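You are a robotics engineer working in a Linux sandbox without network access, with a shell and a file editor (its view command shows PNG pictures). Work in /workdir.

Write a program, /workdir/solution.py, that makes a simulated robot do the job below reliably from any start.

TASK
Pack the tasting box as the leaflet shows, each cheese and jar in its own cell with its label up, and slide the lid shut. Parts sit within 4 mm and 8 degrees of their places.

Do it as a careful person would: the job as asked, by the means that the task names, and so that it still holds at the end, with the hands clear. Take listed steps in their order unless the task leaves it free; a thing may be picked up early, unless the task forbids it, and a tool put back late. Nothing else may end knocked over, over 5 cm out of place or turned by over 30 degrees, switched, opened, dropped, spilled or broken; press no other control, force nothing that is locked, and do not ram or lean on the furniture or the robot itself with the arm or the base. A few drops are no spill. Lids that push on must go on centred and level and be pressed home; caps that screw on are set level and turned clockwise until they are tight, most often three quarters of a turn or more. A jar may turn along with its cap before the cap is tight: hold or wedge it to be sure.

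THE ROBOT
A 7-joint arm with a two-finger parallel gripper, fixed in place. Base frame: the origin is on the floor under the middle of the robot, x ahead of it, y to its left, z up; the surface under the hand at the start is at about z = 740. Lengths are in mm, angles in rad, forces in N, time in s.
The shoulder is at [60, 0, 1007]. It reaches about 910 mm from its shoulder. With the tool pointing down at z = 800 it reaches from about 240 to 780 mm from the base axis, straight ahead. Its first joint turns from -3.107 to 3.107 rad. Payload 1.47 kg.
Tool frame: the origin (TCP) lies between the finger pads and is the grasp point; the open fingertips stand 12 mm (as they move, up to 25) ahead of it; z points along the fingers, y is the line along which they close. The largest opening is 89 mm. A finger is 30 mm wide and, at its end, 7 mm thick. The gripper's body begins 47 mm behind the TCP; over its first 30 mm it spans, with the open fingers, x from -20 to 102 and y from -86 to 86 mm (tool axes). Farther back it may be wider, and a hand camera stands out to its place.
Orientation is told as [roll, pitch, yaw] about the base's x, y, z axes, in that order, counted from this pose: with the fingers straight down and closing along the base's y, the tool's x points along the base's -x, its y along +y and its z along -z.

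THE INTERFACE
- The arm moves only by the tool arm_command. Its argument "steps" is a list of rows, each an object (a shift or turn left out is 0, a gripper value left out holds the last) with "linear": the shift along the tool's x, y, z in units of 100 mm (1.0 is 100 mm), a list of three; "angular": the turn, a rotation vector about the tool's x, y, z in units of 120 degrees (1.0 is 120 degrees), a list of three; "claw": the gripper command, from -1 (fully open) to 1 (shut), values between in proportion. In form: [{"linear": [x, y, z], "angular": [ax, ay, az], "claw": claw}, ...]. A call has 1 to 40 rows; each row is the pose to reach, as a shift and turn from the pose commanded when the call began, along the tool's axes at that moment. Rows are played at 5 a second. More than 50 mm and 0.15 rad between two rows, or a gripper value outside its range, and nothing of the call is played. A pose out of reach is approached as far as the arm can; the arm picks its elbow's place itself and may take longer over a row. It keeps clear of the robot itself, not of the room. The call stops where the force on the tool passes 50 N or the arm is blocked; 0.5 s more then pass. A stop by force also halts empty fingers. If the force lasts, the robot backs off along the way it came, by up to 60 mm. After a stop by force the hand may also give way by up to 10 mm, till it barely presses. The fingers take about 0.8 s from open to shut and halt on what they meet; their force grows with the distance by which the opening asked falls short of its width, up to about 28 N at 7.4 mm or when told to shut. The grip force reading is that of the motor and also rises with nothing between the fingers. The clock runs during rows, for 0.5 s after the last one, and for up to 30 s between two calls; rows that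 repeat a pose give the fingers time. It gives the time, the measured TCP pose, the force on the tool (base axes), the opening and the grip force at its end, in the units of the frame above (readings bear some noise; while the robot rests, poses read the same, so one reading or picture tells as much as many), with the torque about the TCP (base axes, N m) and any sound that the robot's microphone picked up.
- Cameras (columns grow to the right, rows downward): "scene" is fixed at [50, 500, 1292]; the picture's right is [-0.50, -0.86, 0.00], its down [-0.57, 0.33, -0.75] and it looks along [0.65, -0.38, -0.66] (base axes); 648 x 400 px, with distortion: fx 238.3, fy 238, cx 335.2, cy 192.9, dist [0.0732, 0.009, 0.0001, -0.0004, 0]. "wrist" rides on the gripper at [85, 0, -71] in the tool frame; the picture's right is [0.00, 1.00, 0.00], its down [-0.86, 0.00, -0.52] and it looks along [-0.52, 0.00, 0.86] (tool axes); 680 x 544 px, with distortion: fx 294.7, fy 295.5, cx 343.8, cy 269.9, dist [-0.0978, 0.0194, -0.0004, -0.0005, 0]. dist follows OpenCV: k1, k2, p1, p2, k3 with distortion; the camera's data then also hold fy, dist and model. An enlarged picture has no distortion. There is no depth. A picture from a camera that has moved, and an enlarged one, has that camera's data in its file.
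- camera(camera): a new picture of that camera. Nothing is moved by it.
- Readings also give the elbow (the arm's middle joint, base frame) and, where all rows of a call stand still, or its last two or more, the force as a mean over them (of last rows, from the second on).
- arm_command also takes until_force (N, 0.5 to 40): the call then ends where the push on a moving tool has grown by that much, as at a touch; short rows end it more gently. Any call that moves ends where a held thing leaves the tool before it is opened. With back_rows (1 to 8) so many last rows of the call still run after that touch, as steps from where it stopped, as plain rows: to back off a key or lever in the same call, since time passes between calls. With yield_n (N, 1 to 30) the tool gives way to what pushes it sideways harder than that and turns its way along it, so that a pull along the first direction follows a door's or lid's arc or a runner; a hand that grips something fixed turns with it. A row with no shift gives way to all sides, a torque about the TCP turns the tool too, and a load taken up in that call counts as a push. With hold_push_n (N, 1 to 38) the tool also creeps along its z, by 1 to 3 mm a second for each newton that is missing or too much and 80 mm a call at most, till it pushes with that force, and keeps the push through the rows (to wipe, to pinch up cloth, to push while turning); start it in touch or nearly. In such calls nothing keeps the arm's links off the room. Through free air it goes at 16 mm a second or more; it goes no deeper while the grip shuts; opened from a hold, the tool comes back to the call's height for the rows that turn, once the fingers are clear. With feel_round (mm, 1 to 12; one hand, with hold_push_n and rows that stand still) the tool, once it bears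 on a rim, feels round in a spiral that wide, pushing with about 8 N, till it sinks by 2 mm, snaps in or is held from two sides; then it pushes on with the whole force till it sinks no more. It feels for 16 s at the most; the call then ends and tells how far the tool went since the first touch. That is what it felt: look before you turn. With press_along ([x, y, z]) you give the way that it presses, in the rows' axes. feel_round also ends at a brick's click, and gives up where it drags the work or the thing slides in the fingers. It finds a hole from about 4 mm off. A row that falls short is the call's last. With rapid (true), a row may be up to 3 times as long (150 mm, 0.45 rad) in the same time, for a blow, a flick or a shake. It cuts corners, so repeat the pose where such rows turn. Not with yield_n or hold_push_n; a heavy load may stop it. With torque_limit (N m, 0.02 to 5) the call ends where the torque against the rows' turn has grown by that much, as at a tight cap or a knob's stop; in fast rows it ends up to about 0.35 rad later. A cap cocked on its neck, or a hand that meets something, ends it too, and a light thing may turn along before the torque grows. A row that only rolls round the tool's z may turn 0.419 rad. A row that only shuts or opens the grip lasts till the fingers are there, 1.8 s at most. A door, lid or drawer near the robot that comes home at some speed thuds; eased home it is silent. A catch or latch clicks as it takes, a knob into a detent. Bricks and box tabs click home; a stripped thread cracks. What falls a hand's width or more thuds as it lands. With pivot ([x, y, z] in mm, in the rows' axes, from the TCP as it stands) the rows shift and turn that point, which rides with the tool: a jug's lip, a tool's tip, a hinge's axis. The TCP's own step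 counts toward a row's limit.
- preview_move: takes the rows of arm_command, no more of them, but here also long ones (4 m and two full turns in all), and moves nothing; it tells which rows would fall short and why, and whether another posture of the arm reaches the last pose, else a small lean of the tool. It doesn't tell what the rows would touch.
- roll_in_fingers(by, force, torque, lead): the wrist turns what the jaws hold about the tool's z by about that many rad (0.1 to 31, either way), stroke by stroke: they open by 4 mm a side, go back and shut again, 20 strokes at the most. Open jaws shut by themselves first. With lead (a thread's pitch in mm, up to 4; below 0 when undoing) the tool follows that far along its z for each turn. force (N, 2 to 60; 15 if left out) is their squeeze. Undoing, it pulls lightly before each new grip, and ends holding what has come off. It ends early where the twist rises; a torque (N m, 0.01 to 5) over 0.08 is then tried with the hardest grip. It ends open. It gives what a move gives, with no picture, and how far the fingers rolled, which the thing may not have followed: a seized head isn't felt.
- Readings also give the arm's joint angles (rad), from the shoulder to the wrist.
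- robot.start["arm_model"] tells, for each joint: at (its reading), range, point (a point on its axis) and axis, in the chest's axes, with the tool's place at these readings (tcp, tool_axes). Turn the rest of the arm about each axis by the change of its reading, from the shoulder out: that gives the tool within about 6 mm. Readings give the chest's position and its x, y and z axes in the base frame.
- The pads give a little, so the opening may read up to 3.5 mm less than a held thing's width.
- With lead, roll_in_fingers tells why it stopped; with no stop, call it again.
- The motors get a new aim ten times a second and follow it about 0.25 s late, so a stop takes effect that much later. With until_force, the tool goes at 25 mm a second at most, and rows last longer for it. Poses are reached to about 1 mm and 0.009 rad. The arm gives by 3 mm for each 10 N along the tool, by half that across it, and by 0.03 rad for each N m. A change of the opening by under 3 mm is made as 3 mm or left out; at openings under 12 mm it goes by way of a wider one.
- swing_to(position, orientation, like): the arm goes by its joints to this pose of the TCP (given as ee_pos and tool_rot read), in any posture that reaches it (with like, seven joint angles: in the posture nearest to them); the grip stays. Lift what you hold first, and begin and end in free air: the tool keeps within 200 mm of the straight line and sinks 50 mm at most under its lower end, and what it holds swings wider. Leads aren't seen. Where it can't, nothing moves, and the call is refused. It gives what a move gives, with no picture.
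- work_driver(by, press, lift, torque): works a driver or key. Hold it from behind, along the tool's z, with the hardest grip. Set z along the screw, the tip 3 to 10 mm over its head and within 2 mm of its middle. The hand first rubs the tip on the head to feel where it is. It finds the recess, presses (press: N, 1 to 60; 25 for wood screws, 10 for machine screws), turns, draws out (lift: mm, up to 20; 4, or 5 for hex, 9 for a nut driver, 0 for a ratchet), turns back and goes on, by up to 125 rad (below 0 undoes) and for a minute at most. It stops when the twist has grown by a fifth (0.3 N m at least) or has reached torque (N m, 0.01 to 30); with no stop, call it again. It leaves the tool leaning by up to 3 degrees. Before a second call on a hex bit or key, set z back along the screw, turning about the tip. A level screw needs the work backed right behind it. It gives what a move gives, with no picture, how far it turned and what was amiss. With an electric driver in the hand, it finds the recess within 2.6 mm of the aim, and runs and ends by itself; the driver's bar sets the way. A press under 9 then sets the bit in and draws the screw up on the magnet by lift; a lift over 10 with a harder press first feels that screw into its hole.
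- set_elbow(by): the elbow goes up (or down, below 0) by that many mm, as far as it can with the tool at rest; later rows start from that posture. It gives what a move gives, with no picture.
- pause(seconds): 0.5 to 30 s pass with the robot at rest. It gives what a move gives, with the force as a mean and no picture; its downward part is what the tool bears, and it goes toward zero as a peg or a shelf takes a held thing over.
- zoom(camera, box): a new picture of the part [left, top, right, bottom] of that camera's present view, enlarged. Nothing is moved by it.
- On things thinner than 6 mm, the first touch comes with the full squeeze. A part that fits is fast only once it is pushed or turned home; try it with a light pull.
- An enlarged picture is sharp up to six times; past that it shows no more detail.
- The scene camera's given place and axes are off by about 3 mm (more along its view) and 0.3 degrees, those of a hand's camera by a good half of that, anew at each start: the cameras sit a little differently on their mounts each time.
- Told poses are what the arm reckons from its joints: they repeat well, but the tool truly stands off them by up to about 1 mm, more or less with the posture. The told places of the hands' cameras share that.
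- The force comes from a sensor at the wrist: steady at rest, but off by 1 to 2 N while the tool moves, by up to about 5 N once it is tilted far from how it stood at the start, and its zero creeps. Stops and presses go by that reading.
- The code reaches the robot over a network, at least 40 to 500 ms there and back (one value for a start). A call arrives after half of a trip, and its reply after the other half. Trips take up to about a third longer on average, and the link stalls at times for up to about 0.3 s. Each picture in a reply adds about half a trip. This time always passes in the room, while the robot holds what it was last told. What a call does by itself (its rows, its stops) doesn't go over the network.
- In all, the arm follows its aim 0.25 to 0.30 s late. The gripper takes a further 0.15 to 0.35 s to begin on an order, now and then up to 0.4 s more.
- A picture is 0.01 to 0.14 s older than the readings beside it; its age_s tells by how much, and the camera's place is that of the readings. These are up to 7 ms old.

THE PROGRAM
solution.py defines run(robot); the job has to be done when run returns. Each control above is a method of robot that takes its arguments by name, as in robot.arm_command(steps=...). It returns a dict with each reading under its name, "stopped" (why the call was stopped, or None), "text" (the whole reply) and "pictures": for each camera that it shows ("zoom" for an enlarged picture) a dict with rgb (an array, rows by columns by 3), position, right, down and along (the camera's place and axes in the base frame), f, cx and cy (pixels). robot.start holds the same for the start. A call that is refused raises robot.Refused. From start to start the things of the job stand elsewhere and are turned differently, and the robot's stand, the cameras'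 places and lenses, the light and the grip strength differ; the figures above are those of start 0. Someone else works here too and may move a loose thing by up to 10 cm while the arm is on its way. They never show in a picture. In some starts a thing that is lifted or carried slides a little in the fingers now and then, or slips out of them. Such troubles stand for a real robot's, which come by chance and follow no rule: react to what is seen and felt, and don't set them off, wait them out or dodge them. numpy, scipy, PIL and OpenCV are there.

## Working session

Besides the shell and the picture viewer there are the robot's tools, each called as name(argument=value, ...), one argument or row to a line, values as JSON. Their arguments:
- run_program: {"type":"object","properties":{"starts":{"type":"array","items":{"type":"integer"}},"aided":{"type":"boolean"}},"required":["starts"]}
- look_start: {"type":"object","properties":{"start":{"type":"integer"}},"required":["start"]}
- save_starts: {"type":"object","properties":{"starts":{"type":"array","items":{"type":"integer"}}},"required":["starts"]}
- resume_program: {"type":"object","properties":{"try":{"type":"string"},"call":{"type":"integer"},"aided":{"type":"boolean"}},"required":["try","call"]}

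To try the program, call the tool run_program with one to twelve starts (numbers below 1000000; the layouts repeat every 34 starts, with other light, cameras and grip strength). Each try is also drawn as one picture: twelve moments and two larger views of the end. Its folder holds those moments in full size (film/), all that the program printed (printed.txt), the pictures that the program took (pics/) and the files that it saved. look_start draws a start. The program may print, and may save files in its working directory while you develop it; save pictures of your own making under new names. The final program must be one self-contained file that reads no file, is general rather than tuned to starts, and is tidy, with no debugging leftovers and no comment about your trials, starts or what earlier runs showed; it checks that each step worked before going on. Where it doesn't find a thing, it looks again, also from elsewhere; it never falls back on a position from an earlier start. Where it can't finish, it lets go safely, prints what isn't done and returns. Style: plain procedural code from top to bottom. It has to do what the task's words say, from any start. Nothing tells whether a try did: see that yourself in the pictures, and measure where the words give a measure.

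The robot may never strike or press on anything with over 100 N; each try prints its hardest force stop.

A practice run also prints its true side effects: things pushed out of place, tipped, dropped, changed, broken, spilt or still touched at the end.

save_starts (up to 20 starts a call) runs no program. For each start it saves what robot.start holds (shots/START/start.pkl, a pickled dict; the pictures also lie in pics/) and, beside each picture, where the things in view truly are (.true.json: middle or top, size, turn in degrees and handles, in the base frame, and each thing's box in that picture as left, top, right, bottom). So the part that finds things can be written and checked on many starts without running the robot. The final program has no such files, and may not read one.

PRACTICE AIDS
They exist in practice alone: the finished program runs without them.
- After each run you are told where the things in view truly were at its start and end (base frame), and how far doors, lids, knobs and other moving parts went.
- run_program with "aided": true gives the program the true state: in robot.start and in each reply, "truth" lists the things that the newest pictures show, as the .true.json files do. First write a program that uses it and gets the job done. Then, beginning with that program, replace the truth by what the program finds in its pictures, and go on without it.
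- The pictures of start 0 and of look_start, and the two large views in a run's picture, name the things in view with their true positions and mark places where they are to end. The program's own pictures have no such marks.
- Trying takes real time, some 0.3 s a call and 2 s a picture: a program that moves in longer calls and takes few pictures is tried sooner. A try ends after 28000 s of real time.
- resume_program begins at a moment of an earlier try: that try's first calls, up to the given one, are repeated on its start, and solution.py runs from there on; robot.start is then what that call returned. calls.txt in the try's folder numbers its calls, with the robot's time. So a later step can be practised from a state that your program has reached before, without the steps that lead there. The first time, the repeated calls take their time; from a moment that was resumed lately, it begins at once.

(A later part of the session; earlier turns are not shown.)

run_program(
  starts=[16,14,18],
  aided=true,
)

```text
start 16: the program ran to its end; ended at 358 s after 163 calls; force stops 0; side effects: none; picture: runs/033_start16/film.png
truly, at the start (base frame, mm): open tasting box middle [471.0, 263.0, 773.0], turned -90.0 degrees; cross divider middle [586.0, 526.0, 761.0], turned -89.0 degrees; cross divider middle [587.0, 466.0, 761.0], turned -89.0 degrees; baby chilli cheese middle [311.0, 638.0, 760.0], turned 116.0 degrees; mini fig jam jar middle [639.0, 392.0, 762.0], turned -171.0 degrees; baby nettle cheese middle [397.0, 656.0, 760.0], turned -106.0 degrees; baby young cheese middle [302.0, 301.0, 760.0], turned 73.0 degrees; mini mustard jar middle [341.0, 535.0, 762.0], turned -50.0 degrees; baby old cheese middle [356.0, 449.0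, 760.0], turned 174.0 degrees; sliding box lid middle [463.0, 36.0, 758.0], turned -35.0 degrees
truly, at the end (base frame, mm): open tasting box middle [471.0, 263.0, 773.0], turned -90.0 degrees; cross divider middle [584.0, 489.0, 752.0], turned -84.0 degrees; cross divider middle [597.0, 477.0, 748.0], turned -84.0 degrees; baby chilli cheese middle [311.0, 638.0, 760.0], turned 116.0 degrees; mini fig jam jar middle [639.0, 392.0, 762.0], turned -171.0 degrees; baby nettle cheese middle [397.0, 656.0, 760.0], turned -106.0 degrees; baby young cheese middle [302.0, 301.0, 760.0], turned 73.0 degrees; mini mustard jar middle [341.0, 535.0, 762.0], turned -50.0 degrees; baby old cheese middle [356.0, 449.0, 760.0], turned 174.0 degrees; sliding box lid middle [463.0, 36.0, 758.0], turned -35.0 degrees
[96] LOST first divider ([588.3, 484.1, 803.9], [3.61, 1.94, 100.13]) 
[166] LOST first divider ([586.2, 495.5, 798.1], [1.31, -3.48, 87.1]) 
[298] LOST first divider ([581.4, 510.8, 839.8], [90.01, -89.77, 2.71]) 
CRASH Traceback (most recent call last):
  File "solution.py", line 2143, in run
    try: _run(robot)
         ~~~~^^^^^^^
  File "solution.py", line 2184, in _run
    pack(DIVIDERS[0]); pack(DIVIDERS[1])
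    ~~~~^^^^^^^^^^^^^
  File "solution.py", line 1896, in pack
    if fetch(name):
       ~~~~~^^^^^^
  File "solution.py", line 1843, in fetch
    (turn_up_divider if name in DIVIDERS else turn_up_goods)(name)
    ~~~~~~~~~~~~~~~~~~~~~~~~~~~~~~~~~~~~~~~~~~~~~~~~~~~~~~~~^^^^^^
  File "solution.py", line 1817, in turn_up_divider
    draw_aside(name)
    ~~~~~~~~~~^^^^^^
  File "solution.py", line 1480, in draw_aside
    pose, room = pressing_pose(name), room_map(name)
                 ~~~~~~~~~~~~~^^^^^^
  File "solution.py", line 1474, in pressing_pose
    raise RuntimeError(f"there is no way to grip the {name}")
RuntimeError: there is no way to grip the first divider

start 14: the program ran to its end; ended at 740 s after 364 calls; force stops 0; side effects: none; picture: runs/033_start14/film.png
truly, at the start (base frame, mm): open tasting box middle [558.0, 108.0, 773.0], turned -89.0 degrees; cross divider middle [641.0, 357.0, 761.0], turned -84.0 degrees; cross divider middle [647.0, 298.0, 761.0], turned -84.0 degrees; baby chilli cheese middle [490.0, 298.0, 760.0], turned 177.0 degrees; mini fig jam jar middle [703.0, 178.0, 762.0], turned 75.0 degrees; baby nettle cheese middle [636.0, 450.0, 760.0], turned -145.0 degrees; baby young cheese middle [403.0, 87.0, 760.0], turned 146.0 degrees; mini mustard jar middle [425.0, 200.0, 762.0], turned 115.0 degrees; baby old cheese middle [395.0, 303.0, 760.0], turned -87.0 degrees; sliding box lid middle [582.0, -117.0, 749.0], turned 94.0 degrees; divider block middle [644.0, 327.0, 748.0], turned -84.0 degrees
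truly, at the end (base frame, mm): open tasting box middle [558.0, 108.0, 773.0], turned -89.0 degrees; cross divider middle [655.0, 349.0, 748.0], turned 75.0 degrees; cross divider middle [517.0, 135.0, 747.0], turned 4.0 degrees; baby chilli cheese middle [490.0, 298.0, 760.0], turned 177.0 degrees; mini fig jam jar middle [703.0, 178.0, 762.0], turned 75.0 degrees; baby nettle cheese middle [636.0, 450.0, 760.0], turned -145.0 degrees; baby young cheese middle [403.0, 87.0, 760.0], turned 146.0 degrees; mini mustard jar middle [425.0, 200.0, 762.0], turned 115.0 degrees; baby old cheese middle [395.0, 303.0, 760.0], turned -87.0 degrees; sliding box lid middle [582.0, -117.0, 749.0], turned 94.0 degrees
[82] LOST first divider ([635.7, 341.4, 807.6], [4.48, -10.28, 90.89]) 
[147] LOST first divider ([648.6, 315.5, 809.0], [4.03, 5.31, 92.88]) 
[206] LOST first divider ([678.7, 329.2, 839.6], [6.59, -71.95, 86.73]) 
[304] LOST first divider ([686.0, 339.6, 838.1], [3.63, -72.91, 90.88]) 
[380] LOST first divider ([689.9, 341.5, 839.4], [5.76, -71.76, 86.79]) 
[591] LOST first divider ([500.2, 426.9, 806.0], [-179.81, 89.83, -134.19]) 
[653] LOST first divider ([550.8, 146.9, 916.3], [90.06, 89.89, 128.27]) 
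CRASH Traceback (most recent call last):
  File "solution.py", line 2143, in run
    try: _run(robot)
         ~~~~^^^^^^^
  File "solution.py", line 2184, in _run
    pack(DIVIDERS[0]); pack(DIVIDERS[1])
    ~~~~^^^^^^^^^^^^^
  File "solution.py", line 1896, in pack
    if fetch(name):
       ~~~~~^^^^^^
  File "solution.py", line 1843, in fetch
    (turn_up_divider if name in DIVIDERS else turn_up_goods)(name)
    ~~~~~~~~~~~~~~~~~~~~~~~~~~~~~~~~~~~~~~~~~~~~~~~~~~~~~~~~^^^^^^
  File "solution.py", line 1817, in turn_up_divider
    draw_aside(name)
    ~~~~~~~~~~^^^^^^
  File "solution.py", line 1480, in draw_aside
    pose, room = pressing_pose(name), room_map(name)
                 ~~~~~~~~~~~~~^^^^^^
  File "solution.py", line 1474, in pressing_pose
    raise RuntimeError(f"there is no way to grip the {name}")
RuntimeError: there is no way to grip the first divider

start 18: the program ran to its end; ended at 635 s after 317 calls; force stops 0; side effects: none; picture: runs/033_start18/film.png
truly, at the start (base frame, mm): open tasting box middle [473.0, 126.0, 773.0], turned 95.0 degrees; cross divider middle [537.0, 425.0, 761.0], turned -99.0 degrees; cross divider middle [528.0, 365.0, 761.0], turned -99.0 degrees; baby chilli cheese middle [322.0, 383.0, 760.0], turned -78.0 degrees; mini fig jam jar middle [345.0, 72.0, 762.0], turned 44.0 degrees; baby nettle cheese middle [417.0, 575.0, 760.0], turned 15.0 degrees; baby young cheese middle [312.0, 299.0, 760.0], turned 11.0 degrees; mini mustard jar middle [291.0, 530.0, 762.0], turned -95.0 degrees; baby old cheese middle [536.0, 286.0, 760.0], turned -93.0 degrees; sliding box lid middle [464.0, -145.0, 758.0], turned -63.0 degrees; divider block middle [532.0, 395.0, 748.0], turned -99.0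 degrees; leaflet middle [746.0, 76.0, 873.0], turned -92.0 degrees
truly, at the end (base frame, mm): open tasting box middle [475.0, 127.0, 773.0], turned 95.0 degrees; cross divider middle [478.0, 96.0, 760.0], turned 95.0 degrees; cross divider middle [472.0, 158.0, 760.0], turned -85.0 degrees; baby chilli cheese middle [322.0, 383.0, 760.0], turned -78.0 degrees; mini fig jam jar middle [345.0, 72.0, 762.0], turned 44.0 degrees; baby nettle cheese middle [417.0, 575.0, 760.0], turned 15.0 degrees; baby young cheese middle [312.0, 299.0, 760.0], turned 11.0 degrees; mini mustard jar middle [291.0, 530.0, 762.0], turned -95.0 degrees; baby old cheese middle [536.0, 286.0, 760.0], turned -93.0 degrees; sliding box lid middle [464.0, -145.0, 758.0], turned -63.0 degrees; leaflet middle [746.0, 76.0, 873.0], turned -92.0 degrees; lid rest middle [360.0, -134.0, 747.0], turned -113.0 degrees; divider block middle [539.0, 420.0, 748.0], turned -98.0 degrees
[75] LOST first divider ([524.3, 406.0, 813.4], [23.66, -8.62, 79.56]) 
[130] LOST first divider ([531.0, 392.6, 808.7], [1.21, 4.01, 81.0]) 
[261] LOST first divider ([518.0, 386.7, 837.7], [4.02, -70.66, 84.31]) 
[340] LOST first divider ([535.9, 407.5, 841.2], [-5.68, -79.97, 89.66]) 
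done
```

```bash
cd /workdir && wc -l dev/parts/*.py && ls runs | tail -20
```

```text
  252 dev/parts/a_head.py
  230 dev/parts/b_move.py
  493 dev/parts/c_see.py
  244 dev/parts/d_look.py
  285 dev/parts/e_take.py
   87 dev/parts/f_box.py
  345 dev/parts/g_pack.py
  152 dev/parts/h_lid.py
   43 dev/parts/z_run.py
 2131 total
023_start0
024_start13
025_start13
026_start13
027_start13
028_start13
029_start13
030_start13
031_start13
032_start1
032_start11
032_start12
032_start15
032_start17
032_start20
032_start22
032_start23
033_start14
033_start16
033_start18
```

```bash
cd /workdir && cat dev/parts/a_head.py dev/parts/b_move.py
```

```text
"""Pack the tasting box as its leaflet shows and slide the lid shut.

Lengths are in mm and angles in rad. Poses are 4x4 matrices in the base frame.
A thing's own frame has its origin in the middle of its underside; +x of the box
is its low, open end and +x of the lid is its handle.
"""
import itertools

import cv2
import numpy as np
from scipy import ndimage
from scipy.optimize import least_squares
from scipy.spatial.transform import Rotation

TABLE = 740.0
SHOULDER = np.array([60.0, 0.0, 1007.0])
DOWN = np.diag([-1.0, 1.0, -1.0, 1.0])  # the tool at roll = pitch = yaw = 0
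FULL_OPEN = 88.8

FLOOR, WEB_TOP, SILL, GROOVE_TOP, RIM = 5.0, 35.0, 54.0, 60.3, 66.0  # heights in the box
SLOT_X, CELL_X, CELL_Y = 31.33, 62.67, 32.0
HANDLE_X = 87.5
HANDLE = (HANDLE_X - 7.6, HANDLE_X + 7.6, -59, 59, 5, 18.5)
DIVIDER = (-2, 2, -61, 61, 0, 30)
LID_HOME = 3.5  # x of the shut lid in the box

# name: colour class, radius, height
GOODS = {
    "chilli cheese": ("red", 25.25, 40.0),
    "nettle cheese": ("green", 25.25, 40.0),
    "young cheese": ("yellow", 25.25, 40.0),
    "old cheese": ("black", 25.25, 40.0),
    "fig jar": ("purple", 21.9, 44.0),
    "mustard jar": ("white", 21.9, 44.0),
}
LABEL_RADIUS = 11.74  # of the white disc on a cheese
FLATS = 46.7  # a cheese is this wide, and steadiest, when gripped 22.5 degrees off its label's stripe
OFF_CENTRE = 9.0  # held so far along the pads, a cheese goes into a corner with the fingers clear of both walls
RIGHTING_LEAN, RIGHTING_TURN = -0.5, 1.3  # a fallen thing is gripped at this lean and turned past its tipping point
DIVIDERS = ("first divider", "second divider")

# The leaflet's steps: the dividers, the back row, the front row. name: x and y in the box
PLAN = {
    "first divider": (SLOT_X, 0), "second divider": (-SLOT_X, 0),
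    "chilli cheese": (-CELL_X, CELL_Y), "nettle cheese": (CELL_X, CELL_Y), "fig jar": (0, CELL_Y),
    "young cheese": (-CELL_X, -CELL_Y), "old cheese": (CELL_X, -CELL_Y), "mustard jar": (0, -CELL_Y),
}

rig = {}  # the robot, its last reply and what has been learnt about its camera
world = {}  # name: pose of each thing that has been found


# ---------------------------------------------------------------- geometry

def shift(x=0.0, y=0.0, z=0.0):
    pose = np.eye(4)
    pose[:3, 3] = x, y, z
    return pose


def turn(x=0.0, y=0.0, z=0.0):
    pose = np.eye(4)
    pose[:3, :3] = Rotation.from_rotvec([x, y, z]).as_matrix()
    return pose


def flat_pose(x, y, z, yaw):
    return shift(x, y, z) @ turn(z=yaw)


def inv(pose):
    return np.linalg.inv(pose)


def apply(pose, points):
    return np.asarray(points, float) @ pose[:3, :3].T + pose[:3, 3]


def rotvec(pose):
    return Rotation.from_matrix(pose[:3, :3]).as_rotvec()


def yaw_of(pose):
    return np.arctan2(pose[1, 0], pose[0, 0])


def tilt_of(pose):
    return np.arccos(np.clip(pose[2, 2], -1, 1))


def wrap(angle):
    return (angle + np.pi) % (2 * np.pi) - np.pi


def unit(v):
    return v / np.maximum(np.linalg.norm(v, axis=-1, keepdims=True), 1e-9)


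def apart(a, b):
    return np.linalg.norm(a[:3, 3] - b[:3, 3])


def angle_between(a, b):
    return np.linalg.norm(rotvec(a @ inv(b)))


def nudged(pose, step):
    """The pose shifted and turned about its own origin, along the base's axes."""
    moved = turn(*step[3:]) @ pose
    moved[:3, 3] = pose[:3, 3] + step[:3]
    return moved


def ramp(value, low, high):
    return np.clip((value - low) / (high - low), 0, 1)


def corners(slab):
    """A slab is (x0, x1, y0, y1, z0, z1)."""
    return np.array(list(itertools.product(slab[0:2], slab[2:4], slab[4:6])), float)


def grown(slab, by):
    return np.add(slab, [-by, by] * 3)


def slab_edges(slab):
    c = corners(slab)
    return [(c[i], c[i | bit]) for i in range(8) for bit in (1, 2, 4) if not i & bit]


def both_sides(slab):
    return [slab, (*slab[:2], -slab[3], -slab[2], *slab[4:])]


def chain(*points):
    return list(zip(points, points[1:]))


def mirrored(edges):
    return list(edges) + [(np.multiply(a, (1, -1, 1)), np.multiply(b, (1, -1, 1))) for a, b in edges]


def along_edges(edges, spacing):
    """Evenly spaced points on these edges, and the edge's direction at each."""
    points, tangents = [], []
    for a, b in np.array(edges, float):
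        count = max(1, int(np.linalg.norm(b - a) / spacing))
        points += [a + (b - a) * (k + 0.5) / count for k in range(count)]
        tangents += [unit(b - a)] * count
    return np.array(points), np.array(tangents)


def ray_hits(origin, rays, slabs):
    """Distance along each ray to each slab (rays by slabs), infinite for a miss."""
    bounds = np.asarray(slabs, float).reshape(-1, 3, 2) - origin[None, :, None]
    t = bounds[None] / np.where(np.abs(rays) < 1e-9, 1e-9, rays)[:, None, :, None]
    near, far = t.min(3).max(2), t.max(3).min(2)
    return np.where((near < far) & (near > 0), near, np.inf)


# ---------------------------------------------------------------- shapes

def box_shape():
    slabs = [(-100, 100, -70, 70, 0, FLOOR), (-100, -92, -70, 70, 0, RIM), (92, 100, -70, 70, 0, SILL),
             (-92, 92, -2, 2, 0, WEB_TOP)]
    for slab in (-100, 100, 62, 70, 0, SILL), (-100, 100, 66, 70, 0, RIM), (-100, 100, 62, 70, GROOVE_TOP, RIM):
        slabs += both_sides(slab)
    edges = chain((100, 0, 0), (100, 70, 0), (-100, 70, 0), (-100, 0, 0))
    edges += chain((-100, 0, RIM), (-100, 70, RIM), (100, 70, RIM), (100, 62, RIM), (-92, 62, RIM), (-92, 0, RIM))
    edges += [((x, 70, 0), (x, 70, RIM)) for x in (-100, 100)]
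    edges += [((92, 0, SILL), (92, 62, SILL)), ((100, 0, SILL), (100, 66, SILL))]
    edges += [((a, 2, WEB_TOP), (b, 2, WEB_TOP)) for a, b in ((-92, -36), (-27, 27), (36, 92))]
    return {"slabs": slabs, "colours": ["wood"] * len(slabs), "edges": along_edges(mirrored(edges), 4),
            "hull": (-100, 100, -70, 70, 0, RIM)}


def lid_shape():
    edges = []
    for z in 0, 5:
        edges += chain((-95.5, 0, z), (-95.5, 61, z), (-87.5, 65, z), (95.5, 65, z), (95.5, 0, z))
    return {"slabs": [(-87.5, 95.5, -65, 65, 0, 5), (-95.5, -87.5, -61.5, 61.5, 0, 5), HANDLE],
            "colours": ["wood", "wood", "brown"], "edges": along_edges(mirrored(edges) + slab_edges(HANDLE), 4),
            "creases": False, "hull": (-95.5, 95.5, -65, 65, 0, 19)}


def plate_shape(slab, colour, shown_from=0):
    """A plate, known by its edges above some height."""
    edges = [(np.maximum(a, (-999, -999, shown_from)), b) for a, b in slab_edges(slab) if b[2] >= shown_from]
    return {"slabs": [slab], "colours": [colour], "edges": along_edges(edges, 4), "creases": False, "hull": slab}


def circle(radius, z, count=48):
    around = np.linspace(0, 2 * np.pi, count, endpoint=False)
    return np.column_stack([radius * np.cos(around), radius * np.sin(around), np.full(count, z)])


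def round_shape(name):
    """A cheese is known by its rounded outline and its label, a jar by its cap; once fallen, by its whole outline."""
    colour, radius, height = GOODS[name]
    shape = {"hull": (-radius, radius, -radius, radius, 0, height), "colours": [colour, "pale"]}
    if "jar" in name:
        profile = [(radius, height - 10.3), (radius, height - 0.9), (radius - 0.9, height)]
        foot = [(radius - 2, 0), (radius + 0.5, 3), (radius + 0.5, 28)]
        shape["colours"] = ["light" if colour == "white" else colour]
    else:
        profile, foot = [(radius - 5 + 5 * np.cos(a), z + way * 5 * np.sin(a)) for a in np.linspace(0, np.pi / 2, 4)
                         for z, way in ((5, -1), (height - 5, 1))], []
        shape["label"] = circle(LABEL_RADIUS, height)
    shape["skin"] = np.vstack([circle(*level) for level in profile])
    shape["fallen"] = {"skin": np.vstack([circle(*level) for level in profile + foot]), "colours": ["solid"]}
    return shape


SHEET = turn(x=-np.radians(27.0))  # the leaflet's sheet leans back from its bottom edge
SHAPES = {name: round_shape(name) for name in GOODS}
SHAPES.update({name: dict(plate_shape(DIVIDER, "brown", 14), fallen=plate_shape(DIVIDER, "brown")) for name in DIVIDERS})
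SHAPES.update(box=box_shape(), lid=lid_shape(), handle=plate_shape(HANDLE, "brown"),
              leaflet=plate_shape((-210, 210, 0, 1, 0, 297), "paper"))


def outer_points(name, margin=0.0):
    """Points whose convex hull holds a thing with this margin."""
    if name not in GOODS:
        return corners(grown(SHAPES[name]["hull"], margin))
    skin = SHAPES[name]["fallen"]["skin"]
    return skin + margin * unit(skin - (0, 0, GOODS[name][2] / 2))


def middle_of(name, pose):
    return apply(pose, (0, 0, SHAPES[name]["hull"][5] / 2))


def upended(name, pose):
    return pose @ shift(z=SHAPES[name]["hull"][5]) @ turn(y=np.pi)


def fallen(name, pose):
    return name in PLAN and tilt_of(pose) > (0.8 if name in GOODS else 0.15)


def finger_tip(width):
    """How far the fingertips stand ahead of the TCP at this opening."""
    return np.sqrt(55.0 ** 2 - (width / 2 - 8.9) ** 2) - 30.0


def finger_slabs(width):
    tip, half = finger_tip(width), width / 2
    return (both_sides((-16, 16, half, half + 7.5, tip - 40, tip))
            + both_sides((-9, 9, half, half + 15, tip - 40, tip - 7.5))
            + both_sides((-18, 18, max(half - 8, 0), half + 18, tip - 56, tip - 38))
            + [(-20, 20, -half - 42, half + 42, -80, tip - 52), (-22, 22, -55, 55, -80, -46)])


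# ---------------------------------------------------------------- reach and clearance

def surface_points(slab, spacing):
    axes = [np.linspace(a, b, int(np.ceil((b - a) / spacing)) + 1) for a, b in zip(slab[::2], slab[1::2])]
    points = np.array(list(itertools.product(*axes)))
    return points[np.any((points == slab[::2]) | (points == slab[1::2]), axis=1)]


def hand_points(width):
    """Points on the hand, its camera and the wrist, in the tool frame."""
    slabs = finger_slabs(width) + [(50, 104, -28, 28, -115, -47), (-45, 45, -56, 56, -200, -75),
                                   (-55, 55, -55, 55, -300, -200)]
    return np.vstack([surface_points(slab, 8 if k < 6 else 25) for k, slab in enumerate(slabs)])


def gap_to_slab(slab, points):
    beyond = np.maximum(slab[::2] - points, points - slab[1::2])
    return np.linalg.norm(beyond.clip(0), axis=-1) + beyond.max(-1).clip(None, 0)


def gap_to(name, points, hollow=False):
    """Distance from each point to a thing, negative inside it. The box counts as solid unless told otherwise."""
    local, hull = apply(inv(world[name]), points), SHAPES[name]["hull"]
    if name in GOODS:
        radial = np.stack([np.hypot(local[..., 0], local[..., 1]), local[..., 2]], axis=-1)
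        return gap_to_slab((-99, min(hull[1], FLATS / 2), *hull[4:]), radial)
    if name == "leaflet":
        return gap_to_slab((-210, 210, 0, 130, -60, 297), local)
    return np.min([gap_to_slab(slab, local) for slab in (SHAPES[name]["slabs"] if hollow else [hull])], axis=0)


def clearance(points, skip=(), hollow=False):
    """The least distance from these points to the robot's foot and the things found so far."""
    foot = np.hypot(*(points[..., :2] - SHOULDER[:2]).T).min() - 90
    return min([foot] + [gap_to(name, points, hollow).min() for name in world if name not in skip])


def split_lean(pose):
    """A tool pose as its lean from upright (a level rotation vector) and its yaw."""
    axis = np.cross((0, 0, 1), -pose[:3, 2])
    lean = unit(axis) * np.arctan2(np.linalg.norm(axis), -pose[2, 2])
    return lean, yaw_of(turn(*-lean) @ pose @ DOWN)


def polar(pose):
    """Radius, bearing and height about the first joint; the last joint's turn; the lean seen along the bearing."""
    x, y, z = pose[:3, 3] - (SHOULDER[0], 0, 0)
    bearing = np.arctan2(y, x)
    lean, yaw = split_lean(pose)
    return np.array([np.hypot(x, y), bearing, z, wrap(yaw - bearing - np.pi), *apply(turn(z=-bearing), lean)[:2]])


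def from_polar(c):
    return (shift(SHOULDER[0]) @ turn(z=c[1]) @ shift(c[0], 0, c[2]) @ turn(c[4], c[5])
            @ turn(z=c[3] + np.pi) @ DOWN)


def stretch_left(pose):
    """How much farther the wrist could get from the shoulder at this tool pose."""
    x, y, z = apply(inv(pose), SHOULDER)
    return 648 - np.hypot(np.hypot(x, y) - 76, z + 247)


def reach_margin(pose):
    """Room to spare (mm) against full stretch, the robot's own body and the last joint's stop."""
    c, wrist = polar(pose), apply(pose, (0, 0, -247)) - SHOULDER
    return min(stretch_left(pose) - 12, c[0] - 200, np.hypot(*wrist[:2]) - 180, (2.7 - abs(c[3])) * 100)


def upright(x, y, z, yaw):
    return flat_pose(x, y, z, yaw) @ DOWN


def raised(pose, by):
    return shift(z=by) @ pose


def above(pose, height):
    """A tool pose this much higher, drawn in towards the robot if it is out of reach."""
    c = polar(raised(pose, height))
    while stretch_left(from_polar(c)) < 14 and c[0] > 300:
        c[0] -= 5
    return from_polar(c)


# ---------------------------------------------------------------- moving

def call(control, **arguments):
    reply = getattr(rig["robot"], control)(**arguments)
    if "ee_pos" in reply:
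        rig["now"] = reply
    return reply


def tool():
    pose = shift(*rig["now"]["ee_pos"])
    pose[:3, :3] = Rotation.from_euler("xyz", rig["now"]["tool_rot"]).as_matrix()
    return pose @ DOWN


def opening():
    return float(np.clip(rig["now"]["gripper_width"], 0, FULL_OPEN))


def claw_for(width):
    return float(np.clip(1 - 2 * width / FULL_OPEN, -1, 1))


def play(poses, width=None, **options):
    """Run through these tool poses, one per row; gives the reason if the arm was stopped.

    Rows count from the last aim rather than from the measured pose, which would make the hand hunt.
    """
    while poses:
        rows = []
        for pose in poses[:40]:
            step = inv(rig["aim"]) @ pose
            if np.linalg.norm(rotvec(step)) > 2.5:
                break
            rows.append({"linear": (step[:3, 3] / 100).tolist(), "angular": (rotvec(step) / np.radians(120)).tolist()})
            if width is not None:
                rows[-1]["claw"] = claw_for(width)
        stopped = call("arm_command", steps=rows, **options)["stopped"]
        rig["aim"], poses = poses[len(rows) - 1], poses[len(rows):]
        if not stopped and (apart(tool(), rig["aim"]) > 15 or angle_between(tool(), rig["aim"]) > 0.06):
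            stopped = "fell short"
        if stopped:
            note("stop " + stopped)
            rig["aim"] = tool()
            return stopped
    return None


def between(start, goal, step):
    change = np.concatenate([goal[:3, 3] - start[:3, 3], rotvec(goal @ inv(start))])
    count = int(np.ceil(max(np.linalg.norm(change[:3]) / step, np.linalg.norm(change[3:]) / min(0.12, step / 100), 1)))
    return [nudged(start, change * k / count) for k in range(1, count + 1)]


def route(goals, step, rest=1, **options):
    """Go straight from pose to pose, by step mm per row, and stay at the last for some rows."""
    poses = [pose for a, b in chain(rig["aim"], *goals) for pose in between(a, b, step)]
    return play(poses + [goals[-1]] * rest, **options)


def line(goal, step=25.0, rest=1, **options):
    return route([goal], step, rest, **options)


def settle(goal):
    """Go to a pose and take out what is left between the tool and it."""
    if apart(rig["aim"], goal) > 2 or angle_between(rig["aim"], goal) > 0.01:
        line(goal, 15)
    for _ in range(3):
        askew = angle_between(tool(), goal) > 0.006
        if apart(tool(), goal) < 0.45 and not askew:
            break
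        rig["aim"] = tool() if askew else shift(*(tool() - rig["aim"])[:3, 3]) @ rig["aim"]
        line(goal)


def grip(width):
    call("arm_command", steps=[{"claw": claw_for(width)}] * 2)


def polar_path(stations, step):
    poses = []
    for a, b in zip(stations, stations[1:]):
        d = b - a
        length = np.linalg.norm([d[0], d[1] * max(a[0], b[0]), d[2]])
        angle = abs(d[1] + d[3]) + np.hypot(d[4], d[5]) + abs(d[1]) * max(np.hypot(*a[4:]), np.hypot(*b[4:]))
        count = int(np.ceil(max(length / step, angle / (step * 0.003)) - 0.01))
        poses += [from_polar(a + d * k / count) for k in range(1, count + 1)]
    return poses


def sweep(goal):
    """Swing to a pose in free air, by the lowest way that keeps the hand and its load clear, and come to rest."""
    start, end = polar(tool()), polar(goal)
    start[3] += 2 * np.pi * np.round((-rig["now"]["joint angles"][6] - start[3]) / (2 * np.pi))
    points, held = hand_points(opening()), rig["held"]
    if held:
        points = np.vstack([points, apply(rig["in hand"], surface_points(SHAPES[held]["hull"], 20))])
    wanted = min(14, clearance(apply(tool(), points), [held]) - 1, clearance(apply(goal, points), [held]) - 1)
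    best = (-np.inf, [])
    for height, radius in itertools.product((0, 870, 910, 960, 1040, 1120), (900, 560, 470, 380, 320)):
        stations = [start, start.copy(), end.copy(), end]
        for c in stations[1:3]:
            c[0], c[2] = min(c[0], radius), max(c[2], height)
        path = polar_path(stations, 24 if held else 42) + [goal]
        room = min(min(clearance(apply(pose, points), [held]), stretch_left(pose) + 20) for pose in path)
        if room > best[0]:
            best = (room, path)
        if room >= wanted:
            break
    rig["aim"] = tool()
    return play(best[1] + [goal] * 2)


def elbow_drift():
    return abs(rig["now"]["joint angles"][2])


def square_elbow():
    """Swing the elbow back into the upright plane through the hand, where all joints have room to spare."""
    pose, joints = rig["aim"], rig["now"]["joint angles"]
    _, bearing, _, twist = polar(pose)[:4]
    like = [bearing, joints[1] * np.cos(joints[2]), 0, joints[3], 0, joints[5], -twist]
    try:
        call("swing_to", position=pose[:3, 3].tolist(), like=[float(angle) for angle in like],
             orientation=Rotation.from_matrix((pose @ DOWN)[:3, :3]).as_euler("xyz").tolist())
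        note(f"elbow {joints} -> {rig['now']['joint angles']}") if abs(joints[2]) > 1 or elbow_drift() > 0.4 else 0
        rig["aim"] = tool()
    except rig["robot"].Refused as e:
        note(f"elbow refused {e}")


def travel(goal):
    """Go to a pose in free air. The elbow drifts sideways over many moves, and is brought back where there is room."""
    stopped = sweep(goal)
    if elbow_drift() > 1.1:
        still_held()
        sweep(from_polar([420, polar(goal)[1], TABLE + 440, 0, 0, 0]))
        square_elbow()
        return sweep(goal)
    if elbow_drift() > 0.4 and not rig["held"] and goal[2, 3] > TABLE + 120:
        square_elbow()
    return stopped
```

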